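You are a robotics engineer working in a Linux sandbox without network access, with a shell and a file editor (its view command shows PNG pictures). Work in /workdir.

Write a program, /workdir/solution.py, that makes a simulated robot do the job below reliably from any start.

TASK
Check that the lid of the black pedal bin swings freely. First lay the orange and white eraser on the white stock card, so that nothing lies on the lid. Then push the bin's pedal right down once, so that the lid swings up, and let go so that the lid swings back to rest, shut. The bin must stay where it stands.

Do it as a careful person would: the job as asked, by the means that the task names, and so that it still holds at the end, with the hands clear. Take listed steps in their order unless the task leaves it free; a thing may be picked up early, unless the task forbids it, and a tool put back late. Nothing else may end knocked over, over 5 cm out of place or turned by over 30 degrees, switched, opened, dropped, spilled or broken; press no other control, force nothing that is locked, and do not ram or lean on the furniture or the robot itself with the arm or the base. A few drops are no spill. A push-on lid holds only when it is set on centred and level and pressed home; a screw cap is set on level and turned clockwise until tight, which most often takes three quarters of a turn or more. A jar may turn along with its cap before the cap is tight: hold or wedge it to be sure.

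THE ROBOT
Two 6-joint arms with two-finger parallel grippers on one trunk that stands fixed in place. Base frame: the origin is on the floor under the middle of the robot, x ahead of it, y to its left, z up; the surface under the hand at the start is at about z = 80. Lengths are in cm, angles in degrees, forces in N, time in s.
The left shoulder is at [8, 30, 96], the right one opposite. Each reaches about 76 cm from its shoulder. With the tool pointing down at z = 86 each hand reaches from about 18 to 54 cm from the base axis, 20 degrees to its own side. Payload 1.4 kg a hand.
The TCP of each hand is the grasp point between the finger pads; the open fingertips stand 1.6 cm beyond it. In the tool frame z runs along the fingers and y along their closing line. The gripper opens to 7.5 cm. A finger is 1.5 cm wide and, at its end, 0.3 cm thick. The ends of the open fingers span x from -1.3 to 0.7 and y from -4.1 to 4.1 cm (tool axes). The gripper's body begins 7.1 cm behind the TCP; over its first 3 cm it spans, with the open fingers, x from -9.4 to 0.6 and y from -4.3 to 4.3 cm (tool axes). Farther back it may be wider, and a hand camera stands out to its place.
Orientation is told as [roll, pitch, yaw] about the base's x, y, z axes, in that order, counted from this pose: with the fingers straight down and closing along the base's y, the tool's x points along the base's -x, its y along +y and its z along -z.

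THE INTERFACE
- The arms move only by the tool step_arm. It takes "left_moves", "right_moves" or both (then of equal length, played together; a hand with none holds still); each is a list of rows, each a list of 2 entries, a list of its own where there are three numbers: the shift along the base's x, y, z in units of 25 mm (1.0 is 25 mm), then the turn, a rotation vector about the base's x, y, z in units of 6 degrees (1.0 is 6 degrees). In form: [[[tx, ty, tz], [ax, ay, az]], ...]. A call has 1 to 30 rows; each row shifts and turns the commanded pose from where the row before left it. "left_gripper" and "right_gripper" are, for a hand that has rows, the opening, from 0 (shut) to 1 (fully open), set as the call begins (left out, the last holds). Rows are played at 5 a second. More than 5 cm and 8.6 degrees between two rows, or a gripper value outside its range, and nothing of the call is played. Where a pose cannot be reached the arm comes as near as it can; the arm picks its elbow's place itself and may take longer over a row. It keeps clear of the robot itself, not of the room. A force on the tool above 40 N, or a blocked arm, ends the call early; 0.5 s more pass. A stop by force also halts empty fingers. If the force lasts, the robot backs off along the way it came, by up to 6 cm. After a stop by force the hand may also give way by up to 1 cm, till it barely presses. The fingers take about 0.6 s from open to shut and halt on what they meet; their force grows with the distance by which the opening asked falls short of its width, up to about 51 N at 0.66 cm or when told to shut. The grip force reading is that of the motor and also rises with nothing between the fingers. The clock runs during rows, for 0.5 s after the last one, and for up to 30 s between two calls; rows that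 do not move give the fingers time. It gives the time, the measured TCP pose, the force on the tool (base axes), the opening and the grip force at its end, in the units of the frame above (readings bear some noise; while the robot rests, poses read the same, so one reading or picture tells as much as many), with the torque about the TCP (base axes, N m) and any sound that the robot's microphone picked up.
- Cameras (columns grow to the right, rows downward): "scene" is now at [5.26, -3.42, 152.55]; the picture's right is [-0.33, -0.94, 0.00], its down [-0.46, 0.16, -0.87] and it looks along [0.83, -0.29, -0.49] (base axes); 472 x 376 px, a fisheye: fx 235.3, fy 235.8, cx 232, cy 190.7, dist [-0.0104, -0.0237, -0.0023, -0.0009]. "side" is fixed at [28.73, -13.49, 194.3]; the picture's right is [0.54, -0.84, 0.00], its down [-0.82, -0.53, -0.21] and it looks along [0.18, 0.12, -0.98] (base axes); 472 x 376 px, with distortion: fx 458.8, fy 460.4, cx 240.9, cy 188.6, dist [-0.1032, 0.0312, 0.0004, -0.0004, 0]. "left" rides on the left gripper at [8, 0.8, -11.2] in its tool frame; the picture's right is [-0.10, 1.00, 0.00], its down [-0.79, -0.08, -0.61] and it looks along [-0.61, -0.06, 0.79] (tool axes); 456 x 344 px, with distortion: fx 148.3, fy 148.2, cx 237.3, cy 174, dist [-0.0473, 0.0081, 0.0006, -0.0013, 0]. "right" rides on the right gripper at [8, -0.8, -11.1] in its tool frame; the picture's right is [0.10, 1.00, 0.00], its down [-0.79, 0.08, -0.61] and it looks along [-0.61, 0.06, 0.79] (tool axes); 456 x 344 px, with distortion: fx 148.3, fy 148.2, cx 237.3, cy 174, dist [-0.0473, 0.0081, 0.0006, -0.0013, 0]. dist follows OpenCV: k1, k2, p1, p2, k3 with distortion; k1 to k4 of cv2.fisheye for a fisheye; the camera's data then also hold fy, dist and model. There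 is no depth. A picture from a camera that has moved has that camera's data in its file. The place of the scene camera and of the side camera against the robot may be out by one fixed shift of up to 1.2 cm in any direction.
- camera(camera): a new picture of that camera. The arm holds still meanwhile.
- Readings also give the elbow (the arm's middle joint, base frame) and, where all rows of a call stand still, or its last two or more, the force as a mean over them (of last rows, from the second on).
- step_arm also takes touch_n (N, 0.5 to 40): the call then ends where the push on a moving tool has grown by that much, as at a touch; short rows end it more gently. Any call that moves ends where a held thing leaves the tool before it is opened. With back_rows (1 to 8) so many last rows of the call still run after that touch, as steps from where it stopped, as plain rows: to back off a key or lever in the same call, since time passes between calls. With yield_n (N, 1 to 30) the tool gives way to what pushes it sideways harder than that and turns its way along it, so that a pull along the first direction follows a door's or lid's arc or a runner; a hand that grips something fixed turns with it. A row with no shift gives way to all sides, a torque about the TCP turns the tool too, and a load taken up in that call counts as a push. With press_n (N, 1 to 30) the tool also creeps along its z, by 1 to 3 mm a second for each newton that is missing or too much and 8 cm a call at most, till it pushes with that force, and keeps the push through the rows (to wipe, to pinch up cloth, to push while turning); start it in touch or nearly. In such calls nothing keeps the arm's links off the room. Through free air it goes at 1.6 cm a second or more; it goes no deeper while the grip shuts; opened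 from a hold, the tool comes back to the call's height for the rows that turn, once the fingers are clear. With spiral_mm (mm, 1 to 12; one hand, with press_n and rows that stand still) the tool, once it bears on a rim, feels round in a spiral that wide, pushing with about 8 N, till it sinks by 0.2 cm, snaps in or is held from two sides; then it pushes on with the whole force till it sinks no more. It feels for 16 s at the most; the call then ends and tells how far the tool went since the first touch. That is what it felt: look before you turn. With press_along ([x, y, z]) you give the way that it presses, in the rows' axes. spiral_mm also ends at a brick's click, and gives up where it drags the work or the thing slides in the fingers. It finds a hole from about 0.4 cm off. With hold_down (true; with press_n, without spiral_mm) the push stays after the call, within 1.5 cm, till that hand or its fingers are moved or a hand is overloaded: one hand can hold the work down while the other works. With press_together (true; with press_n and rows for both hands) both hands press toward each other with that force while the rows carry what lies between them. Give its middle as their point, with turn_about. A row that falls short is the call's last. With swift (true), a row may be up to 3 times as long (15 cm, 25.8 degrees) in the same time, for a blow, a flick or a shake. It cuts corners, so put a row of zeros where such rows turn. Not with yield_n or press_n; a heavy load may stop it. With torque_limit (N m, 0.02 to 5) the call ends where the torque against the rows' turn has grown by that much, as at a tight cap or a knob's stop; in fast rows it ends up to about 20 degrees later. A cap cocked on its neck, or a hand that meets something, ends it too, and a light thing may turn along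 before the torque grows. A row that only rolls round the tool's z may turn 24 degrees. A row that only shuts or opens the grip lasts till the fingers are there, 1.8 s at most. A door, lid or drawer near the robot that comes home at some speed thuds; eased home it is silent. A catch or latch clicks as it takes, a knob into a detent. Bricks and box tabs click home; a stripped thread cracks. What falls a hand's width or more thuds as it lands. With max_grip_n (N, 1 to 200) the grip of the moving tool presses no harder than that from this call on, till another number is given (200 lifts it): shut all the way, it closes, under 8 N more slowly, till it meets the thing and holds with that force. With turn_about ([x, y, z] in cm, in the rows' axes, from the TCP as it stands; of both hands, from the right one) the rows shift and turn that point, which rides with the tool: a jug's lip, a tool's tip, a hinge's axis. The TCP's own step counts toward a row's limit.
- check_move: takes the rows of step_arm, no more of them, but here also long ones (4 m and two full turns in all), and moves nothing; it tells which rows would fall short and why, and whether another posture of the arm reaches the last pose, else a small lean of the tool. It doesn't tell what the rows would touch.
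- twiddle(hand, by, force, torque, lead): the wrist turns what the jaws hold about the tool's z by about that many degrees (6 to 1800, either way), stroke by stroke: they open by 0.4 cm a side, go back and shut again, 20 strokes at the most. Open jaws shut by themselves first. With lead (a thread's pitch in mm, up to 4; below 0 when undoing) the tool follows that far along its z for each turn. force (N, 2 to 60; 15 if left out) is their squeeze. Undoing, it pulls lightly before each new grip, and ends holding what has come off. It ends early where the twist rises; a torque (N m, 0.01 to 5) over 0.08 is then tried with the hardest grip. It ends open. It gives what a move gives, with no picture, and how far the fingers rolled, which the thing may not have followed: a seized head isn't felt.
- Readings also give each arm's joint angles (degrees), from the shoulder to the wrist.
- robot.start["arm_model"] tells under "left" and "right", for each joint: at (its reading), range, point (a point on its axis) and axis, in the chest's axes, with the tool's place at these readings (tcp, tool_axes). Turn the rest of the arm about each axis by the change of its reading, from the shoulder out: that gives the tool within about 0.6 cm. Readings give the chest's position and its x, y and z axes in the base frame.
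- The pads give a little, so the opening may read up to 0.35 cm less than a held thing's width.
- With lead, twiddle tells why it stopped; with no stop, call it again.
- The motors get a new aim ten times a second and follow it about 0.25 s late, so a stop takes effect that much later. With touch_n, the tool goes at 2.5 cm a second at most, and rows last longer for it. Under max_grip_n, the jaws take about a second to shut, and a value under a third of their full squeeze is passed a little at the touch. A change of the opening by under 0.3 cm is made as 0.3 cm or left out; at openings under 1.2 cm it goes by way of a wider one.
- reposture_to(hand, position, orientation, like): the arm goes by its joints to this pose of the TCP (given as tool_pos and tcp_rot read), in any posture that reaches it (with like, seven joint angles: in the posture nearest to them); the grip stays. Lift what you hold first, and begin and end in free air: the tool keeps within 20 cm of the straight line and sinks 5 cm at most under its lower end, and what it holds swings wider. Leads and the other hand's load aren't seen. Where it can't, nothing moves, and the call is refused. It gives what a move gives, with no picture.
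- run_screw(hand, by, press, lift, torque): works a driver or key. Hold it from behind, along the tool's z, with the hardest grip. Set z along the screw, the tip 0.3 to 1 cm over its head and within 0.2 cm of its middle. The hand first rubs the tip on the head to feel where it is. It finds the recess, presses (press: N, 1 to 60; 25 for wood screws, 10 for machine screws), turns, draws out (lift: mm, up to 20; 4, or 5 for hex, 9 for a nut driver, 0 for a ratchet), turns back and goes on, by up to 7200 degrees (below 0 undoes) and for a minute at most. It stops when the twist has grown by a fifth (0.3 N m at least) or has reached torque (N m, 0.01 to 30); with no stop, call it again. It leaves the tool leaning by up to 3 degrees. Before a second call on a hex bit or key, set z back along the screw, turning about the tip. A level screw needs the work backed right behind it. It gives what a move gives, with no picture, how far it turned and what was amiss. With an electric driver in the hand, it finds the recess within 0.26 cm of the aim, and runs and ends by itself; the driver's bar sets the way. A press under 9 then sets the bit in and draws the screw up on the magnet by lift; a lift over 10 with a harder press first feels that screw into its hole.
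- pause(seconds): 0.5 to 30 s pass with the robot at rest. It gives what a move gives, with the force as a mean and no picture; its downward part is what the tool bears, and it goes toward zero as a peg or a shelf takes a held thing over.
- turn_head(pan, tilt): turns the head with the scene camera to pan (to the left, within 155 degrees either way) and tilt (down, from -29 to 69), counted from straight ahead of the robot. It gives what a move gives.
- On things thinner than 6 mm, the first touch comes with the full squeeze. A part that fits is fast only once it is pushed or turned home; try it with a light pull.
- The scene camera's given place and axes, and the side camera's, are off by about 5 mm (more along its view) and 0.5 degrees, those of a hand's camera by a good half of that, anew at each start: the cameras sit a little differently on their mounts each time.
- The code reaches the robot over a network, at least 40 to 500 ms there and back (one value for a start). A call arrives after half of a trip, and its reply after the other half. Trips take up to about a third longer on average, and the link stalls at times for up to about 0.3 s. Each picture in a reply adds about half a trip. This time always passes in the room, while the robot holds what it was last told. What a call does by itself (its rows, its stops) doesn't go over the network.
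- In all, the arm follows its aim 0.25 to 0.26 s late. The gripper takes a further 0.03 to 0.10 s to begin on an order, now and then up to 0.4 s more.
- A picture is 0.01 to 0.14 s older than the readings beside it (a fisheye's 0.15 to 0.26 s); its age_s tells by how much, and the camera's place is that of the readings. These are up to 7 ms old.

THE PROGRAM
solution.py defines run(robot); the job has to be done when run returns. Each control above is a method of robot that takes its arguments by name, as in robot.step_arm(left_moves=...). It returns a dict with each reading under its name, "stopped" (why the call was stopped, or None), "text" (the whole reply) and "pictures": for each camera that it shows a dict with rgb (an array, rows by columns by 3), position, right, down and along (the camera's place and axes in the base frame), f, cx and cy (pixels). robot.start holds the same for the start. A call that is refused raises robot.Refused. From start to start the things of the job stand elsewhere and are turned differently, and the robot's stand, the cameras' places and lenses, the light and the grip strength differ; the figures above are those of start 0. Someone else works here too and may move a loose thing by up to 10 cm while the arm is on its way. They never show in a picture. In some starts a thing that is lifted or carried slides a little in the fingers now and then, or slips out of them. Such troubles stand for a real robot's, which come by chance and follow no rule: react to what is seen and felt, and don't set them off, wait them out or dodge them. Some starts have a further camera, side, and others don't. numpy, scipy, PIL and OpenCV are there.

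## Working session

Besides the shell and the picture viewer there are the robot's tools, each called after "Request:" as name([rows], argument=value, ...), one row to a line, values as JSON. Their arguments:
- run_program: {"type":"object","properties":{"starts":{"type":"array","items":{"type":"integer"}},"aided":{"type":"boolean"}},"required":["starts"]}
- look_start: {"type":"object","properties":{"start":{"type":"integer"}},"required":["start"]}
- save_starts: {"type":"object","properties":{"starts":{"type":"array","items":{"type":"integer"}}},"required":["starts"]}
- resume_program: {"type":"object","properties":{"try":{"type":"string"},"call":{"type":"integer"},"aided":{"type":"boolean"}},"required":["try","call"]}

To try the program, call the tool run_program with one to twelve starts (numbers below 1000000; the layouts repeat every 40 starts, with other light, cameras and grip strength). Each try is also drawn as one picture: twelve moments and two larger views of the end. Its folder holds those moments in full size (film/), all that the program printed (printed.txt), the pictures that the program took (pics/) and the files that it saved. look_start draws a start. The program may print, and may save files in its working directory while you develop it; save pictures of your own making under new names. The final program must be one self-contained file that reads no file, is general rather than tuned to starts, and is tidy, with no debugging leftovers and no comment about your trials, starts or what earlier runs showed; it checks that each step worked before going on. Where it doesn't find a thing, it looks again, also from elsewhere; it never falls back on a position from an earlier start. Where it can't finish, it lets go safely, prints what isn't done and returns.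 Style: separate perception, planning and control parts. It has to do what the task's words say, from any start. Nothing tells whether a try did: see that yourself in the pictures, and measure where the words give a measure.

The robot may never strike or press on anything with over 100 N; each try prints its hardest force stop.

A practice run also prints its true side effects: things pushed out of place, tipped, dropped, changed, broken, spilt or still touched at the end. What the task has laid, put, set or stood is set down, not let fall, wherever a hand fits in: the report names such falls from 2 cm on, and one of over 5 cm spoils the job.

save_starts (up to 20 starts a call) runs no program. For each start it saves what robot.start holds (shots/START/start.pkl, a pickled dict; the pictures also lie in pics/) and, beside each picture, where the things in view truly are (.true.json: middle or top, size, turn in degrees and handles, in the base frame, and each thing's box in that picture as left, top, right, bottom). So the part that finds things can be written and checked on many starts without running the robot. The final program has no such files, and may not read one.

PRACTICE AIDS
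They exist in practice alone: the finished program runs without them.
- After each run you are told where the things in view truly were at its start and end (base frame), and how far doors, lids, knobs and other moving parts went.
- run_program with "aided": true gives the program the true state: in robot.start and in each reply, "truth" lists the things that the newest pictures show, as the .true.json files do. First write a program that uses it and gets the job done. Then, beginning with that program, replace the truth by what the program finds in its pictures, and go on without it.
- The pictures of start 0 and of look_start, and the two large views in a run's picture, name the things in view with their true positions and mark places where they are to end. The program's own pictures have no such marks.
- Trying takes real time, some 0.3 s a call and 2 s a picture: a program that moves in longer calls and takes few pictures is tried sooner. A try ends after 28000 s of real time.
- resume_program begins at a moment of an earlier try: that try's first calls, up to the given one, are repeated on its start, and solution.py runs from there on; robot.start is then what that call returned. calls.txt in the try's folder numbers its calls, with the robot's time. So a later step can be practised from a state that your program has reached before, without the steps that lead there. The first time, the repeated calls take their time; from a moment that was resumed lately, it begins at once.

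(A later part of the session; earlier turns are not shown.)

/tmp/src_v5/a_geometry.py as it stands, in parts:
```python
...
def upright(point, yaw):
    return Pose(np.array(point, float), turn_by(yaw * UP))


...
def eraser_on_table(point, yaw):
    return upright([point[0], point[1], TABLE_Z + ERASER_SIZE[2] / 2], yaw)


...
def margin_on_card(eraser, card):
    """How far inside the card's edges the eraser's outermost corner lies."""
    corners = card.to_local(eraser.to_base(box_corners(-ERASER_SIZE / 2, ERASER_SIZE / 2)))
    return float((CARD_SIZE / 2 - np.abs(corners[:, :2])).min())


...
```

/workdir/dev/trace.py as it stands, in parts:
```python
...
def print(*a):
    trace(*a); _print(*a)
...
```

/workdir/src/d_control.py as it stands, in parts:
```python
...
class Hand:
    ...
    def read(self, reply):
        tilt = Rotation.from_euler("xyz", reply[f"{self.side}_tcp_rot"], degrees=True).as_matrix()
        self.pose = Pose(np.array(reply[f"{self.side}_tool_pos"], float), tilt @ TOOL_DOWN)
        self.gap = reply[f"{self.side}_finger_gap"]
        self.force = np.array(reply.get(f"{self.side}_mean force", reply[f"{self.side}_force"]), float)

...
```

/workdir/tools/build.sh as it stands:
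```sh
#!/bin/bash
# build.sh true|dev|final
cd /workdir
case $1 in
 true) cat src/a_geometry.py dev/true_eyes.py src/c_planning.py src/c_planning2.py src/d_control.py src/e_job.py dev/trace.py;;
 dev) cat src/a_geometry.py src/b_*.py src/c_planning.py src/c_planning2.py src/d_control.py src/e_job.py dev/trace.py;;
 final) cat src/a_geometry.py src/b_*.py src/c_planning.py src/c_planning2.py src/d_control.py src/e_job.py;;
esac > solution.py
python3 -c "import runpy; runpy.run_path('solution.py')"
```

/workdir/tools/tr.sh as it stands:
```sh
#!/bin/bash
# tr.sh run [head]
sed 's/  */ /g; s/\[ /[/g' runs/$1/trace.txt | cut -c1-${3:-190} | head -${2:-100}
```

```bash
cd /workdir && for s in 30 70 110 72; do tools/tr.sh 029_start$s 100 150 | grep -A5 look_at_pedal | tail -5; echo; done; tools/tr.sh 029_start34 100 170 | grep -v orange_from | cut -c1-170 | head -48
```

```text
 120.5 land -1.29 free 0.6 [40.74 -16.3 85.14] lag[0.3 0. 1.1] F[-2. 0. 6.] gap 0.0 E[43.3, 7.2, 80.7] y44.0 t0
 !! 132.4 None click []
 135.4 press 2.65 [41.78 -16.06 82.49] lag[1.4 0.3 3.4] F[-8. 0. 18.] gap 0.0 pedal 6.5
 135.4 lid_angle 69
 !! 142.9 None thud []

 108.9 land -0.59 free 0.7 [40.37 -16.33 85.37] lag[-0. 0.1 1.2] F[-2. 1. 7.] gap 0.0 E[43.6, 7.1, 80.7] y43.0 t0
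 !! 116.6 None click []
 120.4 press 2.69 [40.43 -16.26 82.68] lag[0. 0.2 3. ] F[-8. 1. 18.] gap 0.0 pedal 6.5
 120.4 lid_angle 69
 !! 127.4 None thud []

 112.7 land -1.89 free 0.4 [40.81 -16.47 85.25] lag[0.2 0.3 0.9] F[-3. -0. 7.] gap 0.0 E[43.3, 7.3, 80.7] y44.0 t0
 !! 120.4 None click []
 124.2 press 2.64 [40.87 -16.37 82.61] lag[0.3 0.4 2.8] F[-8. 1. 18.] gap 0.0 pedal 6.5
 124.2 lid_angle 69
 !! 131.2 None thud []

 112.5 land -0.71 free 0.6 [34.82 -15.36 86.82] lag[-0. -0.1 1.1] F[2. -5. 5.] gap 0.0 E[43.7, 5.3, 80.7] y-148.0 t0
 !! 128.0 None click []
 131.8 press 2.83 [34.72 -15.47 83.99] lag[-0.1 -0.2 5.8] F[-7. 7. 18.] gap 0.0 pedal 6.5
 131.8 lid_angle 69
 !! 142.7 None thud []

mounts {'left': [0.13, -0.27, 0.5], 'right': [0.15, 0.07, -0.21]} True
 8.4 survey bin [55.6 -9.2 80. ] y-180 card [47.7 12. 80. ] y122 er [58.4 -9. 119.4] y-139 E[57.8, -9.5, 119.4] y40.0 t4 C[47.5, 10.9] y-58.0
 8.4 choose_grasp right c1.7 h41 l74 a1.9 W [55.8 -9.8 119.9] skew 0
 15.6 look_at_lid bin turn [-4.7 -2.7 0.6] er [59.1 -9.2 119.8] y-139 E[57.8, -9.5, 119.4] y40.0 t4
 19.9 look_at_eraser bin turn [-5.3 -2.2 0.7] er [58.9 -9.4 119.7] y-139 E[57.8, -9.5, 119.4] y40.0 t4
 22.7 look_at_eraser bin turn [-6.5 -0.9 0.6] er [58.5 -9.3 119.4] y-139 E[57.8, -9.5, 119.4] y40.0 t4
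 34.9 land 0.31 free -0.5 [55.65 -10.23 120.21] lag[-0. -0.1 0.1] F[-3. -2. -4.] gap 7.5 E[57.8, -9.5, 119.4] y40.0 t4
 34.9 straddle_eraser right c2.1 h41 l77 a2.0 W [55.9 -10.2 119.9]
 41.1 grip (0.0, 9) gap 2.17 E[57.7, -8.7, 119.4] y38.0 t4
 44.2 grip (0.0, 25) gap 2.14 E[57.7, -8.7, 119.4] y38.0 t4
 47.0 rise gap 2.14 E[52.7, -12.8, 125.5] y38.0 t5
 53.7 look_at_card card [48.2 10.7 80.5] y126 tilt 35 a2.0 E[47.4, 12.0, 89.4] y34.0 t37 C[47.5, 10.9] y-58.0
 62.5 grip (0.0, 2) gap 2.18 E[48.5, 10.7, 82.9] y32.0 t37
 71.9 land 0.05 free 0.8 [46.73 9.73 82.06] lag[0.6 0.8 0.9] F[1. -0. 1.] gap 2.18 E[49.1, 10.9, 80.8] y30.0 t4
 74.7 grip (0.6106666666666667,) gap 4.58 E[49.2, 10.6, 80.7] y29.0 t0
 78.0 rise gap 4.58 E[49.2, 10.5, 80.7] y29.0 t0
 78.0 release_on h34 l42 c1.9 [48.2 10.7 80.6] E[49.2, 10.5, 80.7] y29.0 t0 C[47.8, 10.4] y-58.0
 82.6 survey bin [55.5 -9.2 80. ] y-180 card [48. 11.5 80. ] y122 er [49.4 11.7 80.6] y-150 E[49.2, 10.5, 80.7] y29.0 t0 C[47.8, 10.4] y-58.0
 82.6 choose_grasp right c0.1 h30 l36 a-0.0 W [49.1 11.5 81.6] skew 0
 90.7 look_at_eraser bin turn [0. 0. 0.5] er [49.3 11. 81.1] y-146 E[49.2, 10.5, 80.7] y29.0 t0
 93.6 look_at_eraser bin turn [0. 0. 0.5] er [49.5 10.7 81. ] y-147 E[49.2, 10.5, 80.7] y29.0 t0
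 106.0 land 0.15 free 1.2 [50.43 11.31 82.06] lag[0.4 0.7 1.7] F[-2. -1. 2.] gap 7.48 E[49.6, 10.8, 80.7] y30.0 t0
 106.0 straddle_eraser right c0.2 h33 l42 a-0.5 W [49.6 10.8 81.9]
 112.9 grip (0.0, 9) gap 2.16 E[50.0, 10.4, 80.7] y29.0 t0
 116.0 grip (0.0, 25) gap 2.12 E[50.1, 10.4, 80.7] y29.0 t0
 117.6 rise gap 2.12 E[49.6, 10.0, 81.3] y28.0 t2
 119.2 look_at_card card [48. 12. 80.4] y127 tilt 2 a-1.0 E[47.1, 10.2, 85.8] y31.0 t4 C[47.8, 11.9] y-57.0
 127.8 grip (0.0, 2) gap 2.16 E[47.4, 11.5, 81.3] y31.0 t4
 137.1 land 0.20 free 0.7 [48.64 12.94 82.14] lag[0.6 0.6 0.9] F[-1. -2. 1.] gap 2.17 E[48.0, 12.2, 80.7] y32.0 t4
 139.9 grip (0.6093333333333334,) gap 4.57 E[48.1, 12.0, 80.7] y32.0 t0
 142.5 rise gap 4.57 E[48.1, 12.0, 80.7] y32.0 t0
 142.5 release_on h35 l42 c0.8 [48. 12. 80.6] E[48.1, 12.0, 80.7] y32.0 t0 C[48.2, 11.9] y-57.0
 148.1 survey bin [55.6 -9.2 80. ] y-180 card [48.4 13. 80. ] y123 er [48.3 13. 80.6] y-151 E[48.1, 12.0, 80.7] y32.0 t0 C[48.2, 11.9] y-57.0
 155.3 look_at_pedal [39.9 -9.4 85.1] turn [-2.5 0.5 2.5]
 159.8 look_at_pedal [40.1 -9.4 85. ] turn [-2.9 0.4 2.9]
 172.1 land -0.42 free 0.8 [39.63 -9.32 86.13] lag[-0.1 -0. 1.3] F[-1. -1. 3.] gap 0.0 E[48.1, 12.0, 80.7] y32.0 t0
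 !! 187.9 None click []
 191.8 press 2.93 [39.6 -9.46 83.2 ] lag[-0.1 -0.2 5.9] F[-5. -1. 18.] gap 0.0 pedal 6.5
 191.8 lid_angle 66
 !! 202.6 None thud []
 208.7 lid_angle 0
 208.7 survey bin [55.6 -9.3 80. ] y-180 card [48.4 13. 80. ] y123 er [48.3 13. 80.6] y-150 E[48.1, 12.0, 80.7] y32.0 t0 C[48.2, 11.9] y-57.0
Done: the eraser lies on the card, and the lid swung up and fell shut again.
time 208.7 calls 95
```

```bash
cd /workdir && tools/build.sh final && awk 'length>120' solution.py | wc -l && grep -c -i -E "trace|truth|pickle" solution.py; ls runs | sed 's/.*start//' | sort -n | uniq | tr '\n' ' '; cp solution.py /tmp/solution_030.py
```

```text
0
0
0 1 2 3 4 5 6 7 9 12 13 30 31 32 33 34 35 36 37 38 39 41 42 44 45 46 48 50 51 54 55 56 57 58 59 60 61 62 63 64 65 66 67 68 69 70 72 80 81 82 83 84 85 86 87 88 89 90 91 92 93 94 95 96 97 99 100 101 102 103 104 105 106 107 108 109 110 122 133 134 
```

Request:
run_program(starts=[430,431,432,433,434,435,436,437,438,439,440,441], aided=false)

```text
start 430: the program ran to its end; ended at 140 s after 84 calls; force stops 0; side effects: none; picture: runs/030_start430/film.png
truly, at the start (base frame, cm): eraser middle [54.8, -17.0, 119.4], turned 50.0 degrees; stock card middle [43.9, 7.5, 80.0], turned -127.0 degrees; pedal middle [41.5, -15.0, 83.9], turned to -0.0 degrees (shut 0.0, open 6.0); sponge middle [63.0, 28.0, 81.6]; spray bottle middle [62.5, 43.0, 93.5], turned -70.0 degrees; pedal bin middle [55.0, -15.0, 97.2], turned -90.0 degrees; spray bottle trigger middle [61.2, 46.4, 102.5], turned to -0.0 degrees (shut 0.0, open 20.0); rubber stamp middle [63.0, -43.0, 83.9], turned -90.0 degrees; pedal bin lid middle [54.9, -15.0, 116.3], turned to -0.0 degrees (shut 0.0, open 94.0); ink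 pad middle [72.0, -34.0, 80.8], turned -90.0 degrees; microfibre cloth middle [81.2, 32.7, 81.9], its own corners [[85.3, 43.1, 80.3], [90.8, 30.3, 80.3], [73.9, 25.5, 80.3], [81.5, 38.3, 84.5]], 32% lying open
truly, at the end (base frame, cm): eraser middle [44.3, 7.9, 80.7], turned 44.0 degrees; stock card middle [43.5, 7.7, 80.0], turned -127.0 degrees; pedal middle [41.5, -15.0, 83.9], turned to -0.0 degrees (shut 0.0, open 6.0); spray bottle trigger middle [61.2, 46.4, 102.5], turned to -0.0 degrees (shut 0.0, open 20.0); spray bottle middle [62.5, 43.0, 93.5], turned -70.0 degrees; pedal bin middle [55.0, -15.0, 97.2], turned -90.0 degrees; rubber stamp middle [63.0, -43.0, 83.9], turned -90.0 degrees; pedal bin lid middle [54.9, -15.0, 116.3], turned to -0.0 degrees (shut 0.0, open 94.0); sponge middle [63.0, 28.0, 81.6]; ink pad middle [72.0, -34.0, 80.8], turned -90.0 degrees
truly, parts that move: pedal turns from 0 (shut) to 6 (open) degrees: -0 at the start, -0 to 6.5 on the way, -0 at the end; spray bottle trigger turns from 0 (shut) to 20 (open) degrees: -0 at the start, -0 to -0 on the way, -0 at the end; pedal bin lid turns from 0 (shut) to 94 (open) degrees: -0 at the start, -0 to 29.1 on the way, -0 at the end
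Done: the eraser lies on the card, and the lid swung up and fell shut again.

start 431: the program ran to its end; ended at 217 s after 134 calls; force stops 0; side effects: none; picture: runs/030_start431/film.png
truly, at the start (base frame, cm): eraser middle [61.1, -11.7, 119.4], turned 40.0 degrees; stock card middle [50.2, 25.1, 80.0], turned -166.0 degrees; pedal middle [46.5, -10.0, 83.9], turned to -0.0 degrees (shut 0.0, open 6.0); pedal bin middle [60.0, -10.0, 97.2], turned -90.0 degrees; sponge middle [68.0, 33.0, 81.6]; rubber stamp middle [68.0, -38.0, 83.9], turned -90.0 degrees; spray bottle middle [67.5, 48.0, 93.5], turned -70.0 degrees; ink pad middle [77.0, -29.0, 80.8], turned -90.0 degrees; spray bottle trigger middle [66.2, 51.4, 102.5], turned to -0.0 degrees (shut 0.0, open 20.0); pedal bin lid middle [59.9, -10.0, 116.3], turned to -0.0 degrees (shut 0.0, open 94.0)
truly, at the end (base frame, cm): eraser middle [50.2, 25.3, 80.7], turned -4.0 degrees; stock card middle [50.2, 25.1, 80.0], turned -166.0 degrees; pedal middle [46.5, -10.0, 83.9], turned to -0.0 degrees (shut 0.0, open 6.0); spray bottle trigger middle [66.2, 51.4, 102.5], turned to -0.0 degrees (shut 0.0, open 20.0); spray bottle middle [67.5, 48.0, 93.5], turned -70.0 degrees; rubber stamp middle [68.0, -38.0, 83.9], turned -90.0 degrees; sponge middle [68.0, 33.0, 81.6]; pedal bin middle [60.0, -10.0, 97.2], turned -90.0 degrees; pedal bin lid middle [59.9, -10.0, 116.3], turned to -0.0 degrees (shut 0.0, open 94.0)
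truly, parts that move: pedal turns from 0 (shut) to 6 (open) degrees: -0 at the start, -0 to 6.5 on the way, -0 at the end; spray bottle trigger turns from 0 (shut) to 20 (open) degrees: -0 at the start, -0 to -0 on the way, -0 at the end; pedal bin lid turns from 0 (shut) to 94 (open) degrees: -0 at the start, -0 to 46.7 on the way, -0 at the end
Done: the eraser lies on the card, and the lid swung up and fell shut again.

start 432: the program ran to its end; ended at 167 s after 101 calls; force stops 0; side effects: none; picture: runs/030_start432/film.png
truly, at the start (base frame, cm): eraser middle [49.8, -14.9, 119.6], turned -132.0 degrees; stock card middle [43.0, 6.0, 80.0], turned 23.0 degrees; pedal middle [36.5, -15.0, 83.9], turned to -0.0 degrees (shut 0.0, open 6.0); sponge middle [58.0, 28.0, 81.6]; spray bottle middle [57.5, 43.0, 93.5], turned -70.0 degrees; pedal bin middle [50.0, -15.0, 97.2], turned -90.0 degrees; spray bottle trigger middle [56.2, 46.4, 102.5], turned to -0.0 degrees (shut 0.0, open 20.0); rubber stamp middle [58.0, -43.0, 83.9], turned -90.0 degrees; ink pad middle [67.0, -34.0, 80.8], turned -90.0 degrees; pedal bin lid middle [49.9, -15.0, 116.3], turned to -0.0 degrees (shut 0.0, open 94.0); microfibre cloth middle [76.2, 32.7, 81.9], its own corners [[80.3, 43.1, 80.3], [85.8, 30.3, 80.3], [68.9, 25.5, 80.3], [76.5, 38.3, 84.5]], 32% lying open; price card middle [75.3, 10.0, 84.4], turned -90.0 degrees
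truly, at the end (base frame, cm): eraser middle [44.0, 5.5, 80.7], turned -158.0 degrees; stock card middle [43.1, 5.6, 80.0], turned 23.0 degrees; pedal middle [36.5, -15.0, 83.9], turned to -0.0 degrees (shut 0.0, open 6.0); spray bottle trigger middle [56.2, 46.4, 102.5], turned to -0.0 degrees (shut 0.0, open 20.0); spray bottle middle [57.5, 43.0, 93.5], turned -70.0 degrees; rubber stamp middle [58.0, -43.0, 83.9], turned -90.0 degrees; pedal bin middle [50.0, -15.0, 97.2], turned -90.0 degrees; sponge middle [58.0, 28.0, 81.6]; pedal bin lid middle [49.9, -15.0, 116.3], turned to -0.0 degrees (shut 0.0, open 94.0); ink pad middle [67.0, -34.0, 80.8], turned -90.0 degrees
truly, parts that move: pedal turns from 0 (shut) to 6 (open) degrees: -0 at the start, -0 to 6.5 on the way, -0 at the end; spray bottle trigger turns from 0 (shut) to 20 (open) degrees: -0 at the start, -0 to -0 on the way, -0 at the end; pedal bin lid turns from 0 (shut) to 94 (open) degrees: -0 at the start, -0 to 68.2 on the way, -0 at the end
Trying again: the eraser isn't where it was.
Done: the eraser lies on the card, and the lid swung up and fell shut again.

start 433: the program ran to its end; ended at 156 s after 89 calls; force stops 0; side effects: none; picture: runs/030_start433/film.png
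truly, at the start (base frame, cm): eraser middle [51.6, -10.3, 119.3], turned 120.0 degrees; stock card middle [62.0, 11.7, 80.0], turned 157.0 degrees; pedal middle [41.5, -10.0, 83.9], turned to -0.0 degrees (shut 0.0, open 6.0); sponge middle [63.0, 33.0, 81.6]; pedal bin middle [55.0, -10.0, 97.2], turned -90.0 degrees; rubber stamp middle [63.0, -38.0, 83.9], turned -90.0 degrees; spray bottle middle [62.5, 48.0, 93.5], turned -70.0 degrees; ink pad middle [72.0, -29.0, 80.8], turned -90.0 degrees; spray bottle trigger middle [61.2, 51.4, 102.5], turned to -0.0 degrees (shut 0.0, open 20.0); pedal bin lid middle [54.9, -10.0, 116.3], turned to -0.0 degrees (shut 0.0, open 94.0); microfibre cloth middle [81.2, 37.7, 81.9], its own corners [[85.3, 48.1, 80.3], [90.8, 35.3, 80.3], [73.9, 30.5, 80.3], [81.5, 43.3, 84.5]], 32% lying open; price card middle [80.3, 15.0, 84.4], turned -90.0 degrees; label roll middle [83.0, -29.0, 83.1], turned -90.0 degrees; print key middle [71.2, -61.6, 85.2], slid to -0.0 (shut 0.0, open 0.3)
truly, at the end (base frame, cm): eraser middle [61.6, 11.6, 80.7], turned 162.0 degrees; stock card middle [61.9, 11.7, 80.0], turned 157.0 degrees; pedal middle [41.5, -10.0, 83.9], turned to -0.0 degrees (shut 0.0, open 6.0); spray bottle trigger middle [61.2, 51.4, 102.5], turned to -0.0 degrees (shut 0.0, open 20.0); spray bottle middle [62.5, 48.0, 93.5], turned -70.0 degrees; rubber stamp middle [63.0, -38.0, 83.9], turned -90.0 degrees; sponge middle [63.0, 33.0, 81.6]; pedal bin middle [55.0, -10.0, 97.2], turned -90.0 degrees; pedal bin lid middle [54.9, -10.0, 116.3], turned to -0.0 degrees (shut 0.0, open 94.0); ink pad middle [72.0, -29.0, 80.8], turned -90.0 degrees
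truly, parts that move: pedal turns from 0 (shut) to 6 (open) degrees: -0 at the start, -0 to 6.5 on the way, -0 at the end; spray bottle trigger turns from 0 (shut) to 20 (open) degrees: -0 at the start, -0 to -0 on the way, -0 at the end; pedal bin lid turns from 0 (shut) to 94 (open) degrees: -0 at the start, -0 to 33.5 on the way, -0 at the end; print key slides from 0 (shut) to 3 (open) mm: -0 at the start, -0 to -0 on the way, -0 at the end
Done: the eraser lies on the card, and the lid swung up and fell shut again.

start 434: the program ran to its end; ended at 213 s after 107 calls; force stops 0; side effects: none; picture: runs/030_start434/film.png
truly, at the start (base frame, cm): eraser middle [57.8, -9.5, 119.4], turned 40.0 degrees; stock card middle [47.5, 10.9, 80.0], turned -58.0 degrees; pedal middle [41.5, -10.0, 83.9], turned to -0.0 degrees (shut 0.0, open 6.0); sponge middle [63.0, 33.0, 81.6]; pedal bin middle [55.0, -10.0, 97.2], turned -90.0 degrees; rubber stamp middle [63.0, -38.0, 83.9], turned -90.0 degrees; spray bottle middle [62.5, 48.0, 93.5], turned -70.0 degrees; ink pad middle [72.0, -29.0, 80.8], turned -90.0 degrees; spray bottle trigger middle [61.2, 51.4, 102.5], turned to -0.0 degrees (shut 0.0, open 20.0); pedal bin lid middle [54.9, -10.0, 116.3], turned to -0.0 degrees (shut 0.0, open 94.0); microfibre cloth middle [81.2, 37.7, 81.9], its own corners [[85.3, 48.1, 80.3], [90.8, 35.3, 80.3], [73.9, 30.5, 80.3], [81.5, 43.3, 84.5]], 32% lying open; price card middle [80.3, 15.0, 84.4], turned -90.0 degrees; label roll middle [83.0, -29.0, 83.1], turned -90.0 degrees; print key middle [71.2, -61.6, 85.2], slid to -0.0 (shut 0.0, open 0.3)
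truly, at the end (base frame, cm): eraser middle [49.0, 10.6, 80.7], turned 30.0 degrees; stock card middle [48.1, 10.7, 80.0], turned -58.0 degrees; pedal middle [41.5, -10.0, 83.9], turned to -0.0 degrees (shut 0.0, open 6.0); spray bottle trigger middle [61.2, 51.4, 102.5], turned to -0.0 degrees (shut 0.0, open 20.0); spray bottle middle [62.5, 48.0, 93.5], turned -70.0 degrees; rubber stamp middle [63.0, -38.0, 83.9], turned -90.0 degrees; sponge middle [63.0, 33.0, 81.6]; pedal bin middle [55.0, -10.0, 97.2], turned -90.0 degrees; pedal bin lid middle [54.9, -10.0, 116.3], turned to -0.0 degrees (shut 0.0, open 94.0); ink pad middle [72.0, -29.0, 80.8], turned -90.0 degrees
truly, parts that move: pedal turns from 0 (shut) to 6 (open) degrees: -0 at the start, -0 to 6.5 on the way, -0 at the end; spray bottle trigger turns from 0 (shut) to 20 (open) degrees: -0 at the start, -0 to -0 on the way, -0 at the end; pedal bin lid turns from 0 (shut) to 94 (open) degrees: -0 at the start, -0 to 39.3 on the way, -0 at the end; print key slides from 0 (shut) to 3 (open) mm: -0 at the start, -0 to -0 on the way, -0 at the end
Trying again: the eraser isn't where it was.
Done: the eraser lies on the card, and the lid swung up and fell shut again.

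start 435: the program ran to its end; ended at 158 s after 89 calls; force stops 0; side effects: none; picture: runs/030_start435/film.png
truly, at the start (base frame, cm): eraser middle [55.4, -10.4, 119.5], turned 148.0 degrees; stock card middle [40.9, 10.7, 80.0], turned 62.0 degrees; pedal middle [41.5, -10.0, 83.9], turned to -0.0 degrees (shut 0.0, open 6.0); sponge middle [63.0, 33.0, 81.6]; pedal bin middle [55.0, -10.0, 97.2], turned -90.0 degrees; rubber stamp middle [63.0, -38.0, 83.9], turned -90.0 degrees; spray bottle middle [62.5, 48.0, 93.5], turned -70.0 degrees; ink pad middle [72.0, -29.0, 80.8], turned -90.0 degrees; spray bottle trigger middle [61.2, 51.4, 102.5], turned to -0.0 degrees (shut 0.0, open 20.0); pedal bin lid middle [54.9, -10.0, 116.3], turned to -0.0 degrees (shut 0.0, open 94.0); microfibre cloth middle [81.2, 37.7, 81.9], its own corners [[85.3, 48.1, 80.3], [90.8, 35.3, 80.3], [73.9, 30.5, 80.3], [81.5, 43.3, 84.5]], 32% lying open; price card middle [80.3, 15.0, 84.4], turned -90.0 degrees; label roll middle [83.0, -29.0, 83.1], turned -90.0 degrees; print key middle [71.2, -61.6, 85.2], slid to -0.0 (shut 0.0, open 0.3)
truly, at the end (base frame, cm): eraser middle [41.5, 12.6, 80.7], turned -131.0 degrees; stock card middle [40.8, 11.4, 80.0], turned 61.0 degrees; pedal middle [41.5, -10.0, 83.9], turned to -0.0 degrees (shut 0.0, open 6.0); spray bottle trigger middle [61.2, 51.4, 102.5], turned to -0.0 degrees (shut 0.0, open 20.0); spray bottle middle [62.5, 48.0, 93.5], turned -70.0 degrees; rubber stamp middle [63.0, -38.0, 83.9], turned -90.0 degrees; sponge middle [63.0, 33.0, 81.6]; pedal bin middle [55.0, -10.0, 97.2], turned -90.0 degrees; pedal bin lid middle [54.9, -10.0, 116.3], turned to -0.0 degrees (shut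 0.0, open 94.0); ink pad middle [72.0, -29.0, 80.8], turned -90.0 degrees
truly, parts that move: pedal turns from 0 (shut) to 6 (open) degrees: -0 at the start, -0 to 6.5 on the way, -0 at the end; spray bottle trigger turns from 0 (shut) to 20 (open) degrees: -0 at the start, -0 to -0 on the way, -0 at the end; pedal bin lid turns from 0 (shut) to 94 (open) degrees: -0 at the start, -0 to 29.4 on the way, -0 at the end; print key slides from 0 (shut) to 3 (open) mm: -0 at the start, -0 to -0 on the way, -0 at the end
Done: the eraser lies on the card, and the lid swung up and fell shut again.

start 436: the program ran to its end; ended at 131 s after 83 calls; force stops 0; side effects: none; picture: runs/030_start436/film.png
truly, at the start (base frame, cm): eraser middle [60.6, -11.2, 119.5], turned 69.0 degrees; stock card middle [42.3, 14.7, 80.0], turned 120.0 degrees; pedal middle [46.5, -10.0, 83.9], turned to -0.0 degrees (shut 0.0, open 6.0); pedal bin middle [60.0, -10.0, 97.2], turned -90.0 degrees; sponge middle [68.0, 33.0, 81.6]; rubber stamp middle [68.0, -38.0, 83.9], turned -90.0 degrees; spray bottle middle [67.5, 48.0, 93.5], turned -70.0 degrees; ink pad middle [77.0, -29.0, 80.8], turned -90.0 degrees; spray bottle trigger middle [66.2, 51.4, 102.5], turned to -0.0 degrees (shut 0.0, open 20.0); pedal bin lid middle [59.9, -10.0, 116.3], turned to -0.0 degrees (shut 0.0, open 94.0)
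truly, at the end (base frame, cm): eraser middle [41.8, 14.7, 80.7], turned 71.0 degrees; stock card middle [42.1, 14.7, 80.0], turned 120.0 degrees; pedal middle [46.5, -10.0, 83.9], turned to -0.0 degrees (shut 0.0, open 6.0); spray bottle trigger middle [66.2, 51.4, 102.5], turned to -0.0 degrees (shut 0.0, open 20.0); spray bottle middle [67.5, 48.0, 93.5], turned -70.0 degrees; rubber stamp middle [68.0, -38.0, 83.9], turned -90.0 degrees; sponge middle [68.0, 33.0, 81.6]; pedal bin middle [60.0, -10.0, 97.2], turned -90.0 degrees; pedal bin lid middle [59.9, -10.0, 116.3], turned to -0.0 degrees (shut 0.0, open 94.0)
truly, parts that move: pedal turns from 0 (shut) to 6 (open) degrees: -0 at the start, -0 to 6.5 on the way, -0 at the end; spray bottle trigger turns from 0 (shut) to 20 (open) degrees: -0 at the start, -0 to -0 on the way, -0 at the end; pedal bin lid turns from 0 (shut) to 94 (open) degrees: -0 at the start, -0 to 39.5 on the way, -0 at the end
Done: the eraser lies on the card, and the lid swung up and fell shut again.

start 437: the program ran to its end; ended at 155 s after 86 calls; force stops 0; side effects: none; picture: runs/030_start437/film.png
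truly, at the start (base frame, cm): eraser middle [56.8, -10.2, 119.5], turned -133.0 degrees; stock card middle [42.5, 12.7, 80.0], turned 87.0 degrees; pedal middle [41.5, -10.0, 83.9], turned to -0.0 degrees (shut 0.0, open 6.0); sponge middle [63.0, 33.0, 81.6]; pedal bin middle [55.0, -10.0, 97.2], turned -90.0 degrees; rubber stamp middle [63.0, -38.0, 83.9], turned -90.0 degrees; spray bottle middle [62.5, 48.0, 93.5], turned -70.0 degrees; ink pad middle [72.0, -29.0, 80.8], turned -90.0 degrees; spray bottle trigger middle [61.2, 51.4, 102.5], turned to -0.0 degrees (shut 0.0, open 20.0); pedal bin lid middle [54.9, -10.0, 116.3], turned to -0.0 degrees (shut 0.0, open 94.0); microfibre cloth middle [81.2, 37.7, 81.9], its own corners [[85.3, 48.1, 80.3], [90.8, 35.3, 80.3], [73.9, 30.5, 80.3], [81.5, 43.3, 84.5]], 32% lying open; price card middle [80.3, 15.0, 84.4], turned -90.0 degrees; label roll middle [83.0, -29.0, 83.1], turned -90.0 degrees; print key middle [71.2, -61.6, 85.2], slid to -0.0 (shut 0.0, open 0.3)
truly, at the end (base frame, cm): eraser middle [41.8, 13.5, 80.7], turned -118.0 degrees; stock card middle [42.1, 13.0, 80.0], turned 87.0 degrees; pedal middle [41.5, -10.0, 83.9], turned to -0.0 degrees (shut 0.0, open 6.0); spray bottle trigger middle [61.2, 51.4, 102.5], turned to -0.0 degrees (shut 0.0, open 20.0); spray bottle middle [62.5, 48.0, 93.5], turned -70.0 degrees; rubber stamp middle [63.0, -38.0, 83.9], turned -90.0 degrees; sponge middle [63.0, 33.0, 81.6]; pedal bin middle [55.0, -10.0, 97.2], turned -90.0 degrees; pedal bin lid middle [54.9, -10.0, 116.3], turned to -0.0 degrees (shut 0.0, open 94.0); ink pad middle [72.0, -29.0, 80.8], turned -90.0 degrees
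truly, parts that move: pedal turns from 0 (shut) to 6 (open) degrees: -0 at the start, -0 to 6.5 on the way, -0 at the end; spray bottle trigger turns from 0 (shut) to 20 (open) degrees: -0 at the start, -0 to -0 on the way, -0 at the end; pedal bin lid turns from 0 (shut) to 94 (open) degrees: -0 at the start, -0 to 43.7 on the way, -0 at the end; print key slides from 0 (shut) to 3 (open) mm: -0 at the start, -0 to -0 on the way, -0 at the end
Done: the eraser lies on the card, and the lid swung up and fell shut again.

start 438: the program ran to its end; ended at 199 s after 102 calls; force stops 0; side effects: none; picture: runs/030_start438/film.png
truly, at the start (base frame, cm): eraser middle [55.2, -13.7, 119.3], turned 3.0 degrees; stock card middle [45.6, 23.7, 80.0], turned 65.0 degrees; pedal middle [41.5, -10.0, 83.9], turned to -0.0 degrees (shut 0.0, open 6.0); sponge middle [63.0, 33.0, 81.6]; pedal bin middle [55.0, -10.0, 97.2], turned -90.0 degrees; rubber stamp middle [63.0, -38.0, 83.9], turned -90.0 degrees; spray bottle middle [62.5, 48.0, 93.5], turned -70.0 degrees; ink pad middle [72.0, -29.0, 80.8], turned -90.0 degrees; spray bottle trigger middle [61.2, 51.4, 102.5], turned to -0.0 degrees (shut 0.0, open 20.0); pedal bin lid middle [54.9, -10.0, 116.3], turned to -0.0 degrees (shut 0.0, open 94.0); microfibre cloth middle [81.2, 37.7, 81.9], its own corners [[85.3, 48.1, 80.3], [90.8, 35.3, 80.3], [73.9, 30.5, 80.3], [81.5, 43.3, 84.5]], 32% lying open; label roll middle [83.0, -29.0, 83.1], turned -90.0 degrees; price card middle [80.3, 15.0, 84.4], turned -90.0 degrees; print key middle [71.2, -61.6, 85.2], slid to -0.0 (shut 0.0, open 0.3)
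truly, at the end (base frame, cm): eraser middle [45.6, 23.6, 80.7], turned 53.0 degrees; stock card middle [45.6, 23.7, 80.0], turned 65.0 degrees; pedal middle [41.5, -10.0, 83.9], turned to -0.0 degrees (shut 0.0, open 6.0); spray bottle trigger middle [61.2, 51.4, 102.5], turned to -0.0 degrees (shut 0.0, open 20.0); spray bottle middle [62.5, 48.0, 93.5], turned -70.0 degrees; rubber stamp middle [63.0, -38.0, 83.9], turned -90.0 degrees; sponge middle [63.0, 33.0, 81.6]; pedal bin middle [55.0, -10.0, 97.2], turned -90.0 degrees; pedal bin lid middle [54.9, -10.0, 116.3], turned to -0.0 degrees (shut 0.0, open 94.0); ink pad middle [72.0, -29.0, 80.8], turned -90.0 degrees
truly, parts that move: pedal turns from 0 (shut) to 6 (open) degrees: -0 at the start, -0 to 6.5 on the way, -0 at the end; spray bottle trigger turns from 0 (shut) to 20 (open) degrees: -0 at the start, -0 to -0 on the way, -0 at the end; pedal bin lid turns from 0 (shut) to 94 (open) degrees: -0 at the start, -0 to 41.8 on the way, -0 at the end; print key slides from 0 (shut) to 3 (open) mm: -0 at the start, -0 to -0 on the way, -0 at the end
Trying again: the eraser isn't where it was.
Done: the eraser lies on the card, and the lid swung up and fell shut again.

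start 439: the program ran to its end; ended at 170 s after 112 calls; force stops 0; side effects: none; picture: runs/030_start439/film.png
truly, at the start (base frame, cm): eraser middle [60.8, -16.9, 119.4], turned 147.0 degrees; stock card middle [49.7, 13.5, 80.0], turned 104.0 degrees; pedal middle [46.5, -15.0, 83.9], turned to -0.0 degrees (shut 0.0, open 6.0); pedal bin middle [60.0, -15.0, 97.2], turned -90.0 degrees; sponge middle [68.0, 28.0, 81.6]; spray bottle middle [67.5, 43.0, 93.5], turned -70.0 degrees; rubber stamp middle [68.0, -43.0, 83.9], turned -90.0 degrees; spray bottle trigger middle [66.2, 46.4, 102.5], turned to -0.0 degrees (shut 0.0, open 20.0); ink pad middle [77.0, -34.0, 80.8], turned -90.0 degrees; pedal bin lid middle [59.9, -15.0, 116.3], turned to -0.0 degrees (shut 0.0, open 94.0)
truly, at the end (base frame, cm): eraser middle [49.4, 14.7, 80.7], turned -114.0 degrees; stock card middle [49.7, 13.5, 80.0], turned 104.0 degrees; pedal middle [46.5, -15.0, 83.9], turned to -0.0 degrees (shut 0.0, open 6.0); spray bottle trigger middle [66.2, 46.4, 102.5], turned to -0.0 degrees (shut 0.0, open 20.0); spray bottle middle [67.5, 43.0, 93.5], turned -70.0 degrees; pedal bin middle [60.0, -15.0, 97.2], turned -90.0 degrees; pedal bin lid middle [59.9, -15.0, 116.3], turned to -0.0 degrees (shut 0.0, open 94.0); rubber stamp middle [68.0, -43.0, 83.9], turned -90.0 degrees; sponge middle [68.0, 28.0, 81.6]
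truly, parts that move: pedal turns from 0 (shut) to 6 (open) degrees: -0 at the start, -0 to 6.5 on the way, -0 at the end; spray bottle trigger turns from 0 (shut) to 20 (open) degrees: -0 at the start, -0 to -0 on the way, -0 at the end; pedal bin lid turns from 0 (shut) to 94 (open) degrees: -0 at the start, -0 to 24.1 on the way, -0 at the end
Trying again: the fingers didn't get down beside the eraser.
Done: the eraser lies on the card, and the lid swung up and fell shut again.

start 440: the program ran to its end; ended at 140 s after 90 calls; force stops 0; side effects: none; picture: runs/030_start440/film.png
truly, at the start (base frame, cm): eraser middle [58.0, -8.6, 119.4], turned 155.0 degrees; stock card middle [57.1, 16.0, 80.0], turned -111.0 degrees; pedal middle [46.5, -10.0, 83.9], turned to -0.0 degrees (shut 0.0, open 6.0); pedal bin middle [60.0, -10.0, 97.2], turned -90.0 degrees; sponge middle [68.0, 33.0, 81.6]; rubber stamp middle [68.0, -38.0, 83.9], turned -90.0 degrees; spray bottle middle [67.5, 48.0, 93.5], turned -70.0 degrees; ink pad middle [77.0, -29.0, 80.8], turned -90.0 degrees; spray bottle trigger middle [66.2, 51.4, 102.5], turned to -0.0 degrees (shut 0.0, open 20.0); pedal bin lid middle [59.9, -10.0, 116.3], turned to -0.0 degrees (shut 0.0, open 94.0)
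truly, at the end (base frame, cm): eraser middle [56.1, 16.1, 80.7], turned 165.0 degrees; stock card middle [56.7, 16.1, 80.0], turned -111.0 degrees; pedal middle [46.5, -10.0, 83.9], turned to -0.0 degrees (shut 0.0, open 6.0); spray bottle trigger middle [66.2, 51.4, 102.5], turned to -0.0 degrees (shut 0.0, open 20.0); spray bottle middle [67.5, 48.0, 93.5], turned -70.0 degrees; rubber stamp middle [68.0, -38.0, 83.9], turned -90.0 degrees; sponge middle [68.0, 33.0, 81.6]; pedal bin middle [60.0, -10.0, 97.2], turned -90.0 degrees; pedal bin lid middle [59.9, -10.0, 116.3], turned to -0.0 degrees (shut 0.0, open 94.0)
truly, parts that move: pedal turns from 0 (shut) to 6 (open) degrees: -0 at the start, -0 to 6.5 on the way, -0 at the end; spray bottle trigger turns from 0 (shut) to 20 (open) degrees: -0 at the start, -0 to -0 on the way, -0 at the end; pedal bin lid turns from 0 (shut) to 94 (open) degrees: -0 at the start, -0 to 36.3 on the way, -0 at the end
Done: the eraser lies on the card, and the lid swung up and fell shut again.

start 441: the program ran to its end; ended at 151 s after 86 calls; force stops 0; side effects: none; picture: runs/030_start441/film.png
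truly, at the start (base frame, cm): eraser middle [55.2, -12.3, 119.4], turned 71.0 degrees; stock card middle [36.8, 18.3, 80.0], turned -140.0 degrees; pedal middle [41.5, -10.0, 83.9], turned to -0.0 degrees (shut 0.0, open 6.0); sponge middle [63.0, 33.0, 81.6]; pedal bin middle [55.0, -10.0, 97.2], turned -90.0 degrees; rubber stamp middle [63.0, -38.0, 83.9], turned -90.0 degrees; spray bottle middle [62.5, 48.0, 93.5], turned -70.0 degrees; ink pad middle [72.0, -29.0, 80.8], turned -90.0 degrees; spray bottle trigger middle [61.2, 51.4, 102.5], turned to -0.0 degrees (shut 0.0, open 20.0); pedal bin lid middle [54.9, -10.0, 116.3], turned to -0.0 degrees (shut 0.0, open 94.0); microfibre cloth middle [81.2, 37.7, 81.9], its own corners [[85.3, 48.1, 80.3], [90.8, 35.3, 80.3], [73.9, 30.5, 80.3], [81.5, 43.3, 84.5]], 32% lying open; price card middle [80.3, 15.0, 84.4], turned -90.0 degrees; label roll middle [83.0, -29.0, 83.1], turned -90.0 degrees
truly, at the end (base frame, cm): eraser middle [37.1, 18.0, 80.7], turned 59.0 degrees; stock card middle [36.8, 18.3, 80.0], turned -140.0 degrees; pedal middle [41.5, -10.0, 83.9], turned to -0.0 degrees (shut 0.0, open 6.0); spray bottle trigger middle [61.2, 51.4, 102.5], turned to -0.0 degrees (shut 0.0, open 20.0); spray bottle middle [62.5, 48.0, 93.5], turned -70.0 degrees; rubber stamp middle [63.0, -38.0, 83.9], turned -90.0 degrees; sponge middle [63.0, 33.0, 81.6]; pedal bin middle [55.0, -10.0, 97.2], turned -90.0 degrees; pedal bin lid middle [54.9, -10.0, 116.3], turned to -0.0 degrees (shut 0.0, open 94.0); ink pad middle [72.0, -29.0, 80.8], turned -90.0 degrees
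truly, parts that move: pedal turns from 0 (shut) to 6 (open) degrees: -0 at the start, -0 to 6.5 on the way, -0 at the end; spray bottle trigger turns from 0 (shut) to 20 (open) degrees: -0 at the start, -0 to -0 on the way, -0 at the end; pedal bin lid turns from 0 (shut) to 94 (open) degrees: -0 at the start, -0 to 25.3 on the way, -0 at the end
Done: the eraser lies on the card, and the lid swung up and fell shut again.
```

```bash
cd /workdir && cat > tools/ends.py <<'E'
import sys,glob
from PIL import Image, ImageDraw
ds=sorted(glob.glob(f'runs/{sys.argv[1]}'))
W=Image.new('RGB',(4*330,((len(ds)+3)//4)*250))
for i,d in enumerate(ds):
    s=sorted(glob.glob(d+'/pics/*_scene.png'))
    for j,f in enumerate((s[-3],s[-1])):
        im=Image.open(f); w,h=im.size
        W.paste(im.crop((int(w*.3),int(h*.14),int(w*.3)+165,int(h*.14)+250)),((i%4)*330+j*165,(i//4)*250))
    ImageDraw.Draw(W).text(((i%4)*330+2,(i//4)*250+2),d.split('start')[1],fill=(255,255,0))
W.save('view/ends.png')
E
python3 tools/ends.py '030_*'; python3 - <<'E'
exec(open('/workdir/src/a_geometry.py').read())
R={430:(44.3,7.9,44,43.5,7.7,-127),431:(50.2,25.3,-4,50.2,25.1,-166),432:(44,5.5,-158,43.1,5.6,23),433:(61.6,11.6,162,61.9,11.7,157),434:(49,10.6,30,48.1,10.7,-58),435:(41.5,12.6,-131,40.8,11.4,61),436:(41.8,14.7,71,42.1,14.7,120),437:(41.8,13.5,-118,42.1,13,87),438:(45.6,23.6,53,45.6,23.7,65),439:(49.4,14.7,-114,49.7,13.5,104),440:(56.1,16.1,165,56.7,16.1,-111),441:(37.1,18,59,36.8,18.3,-140)}
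print({k:round(margin_on_card(eraser_on_table(v[:2],v[2]),upright([*v[3:5],80],v[5])),1) for k,v in R.items()})
E
```

```text
{430: 1.7, 431: 1.6, 432: 2.2, 433: 2.2, 434: -0.0, 435: 1.7, 436: 0.5, 437: 1.2, 438: 2.0, 439: 1.0, 440: 0.0, 441: 1.3}
```

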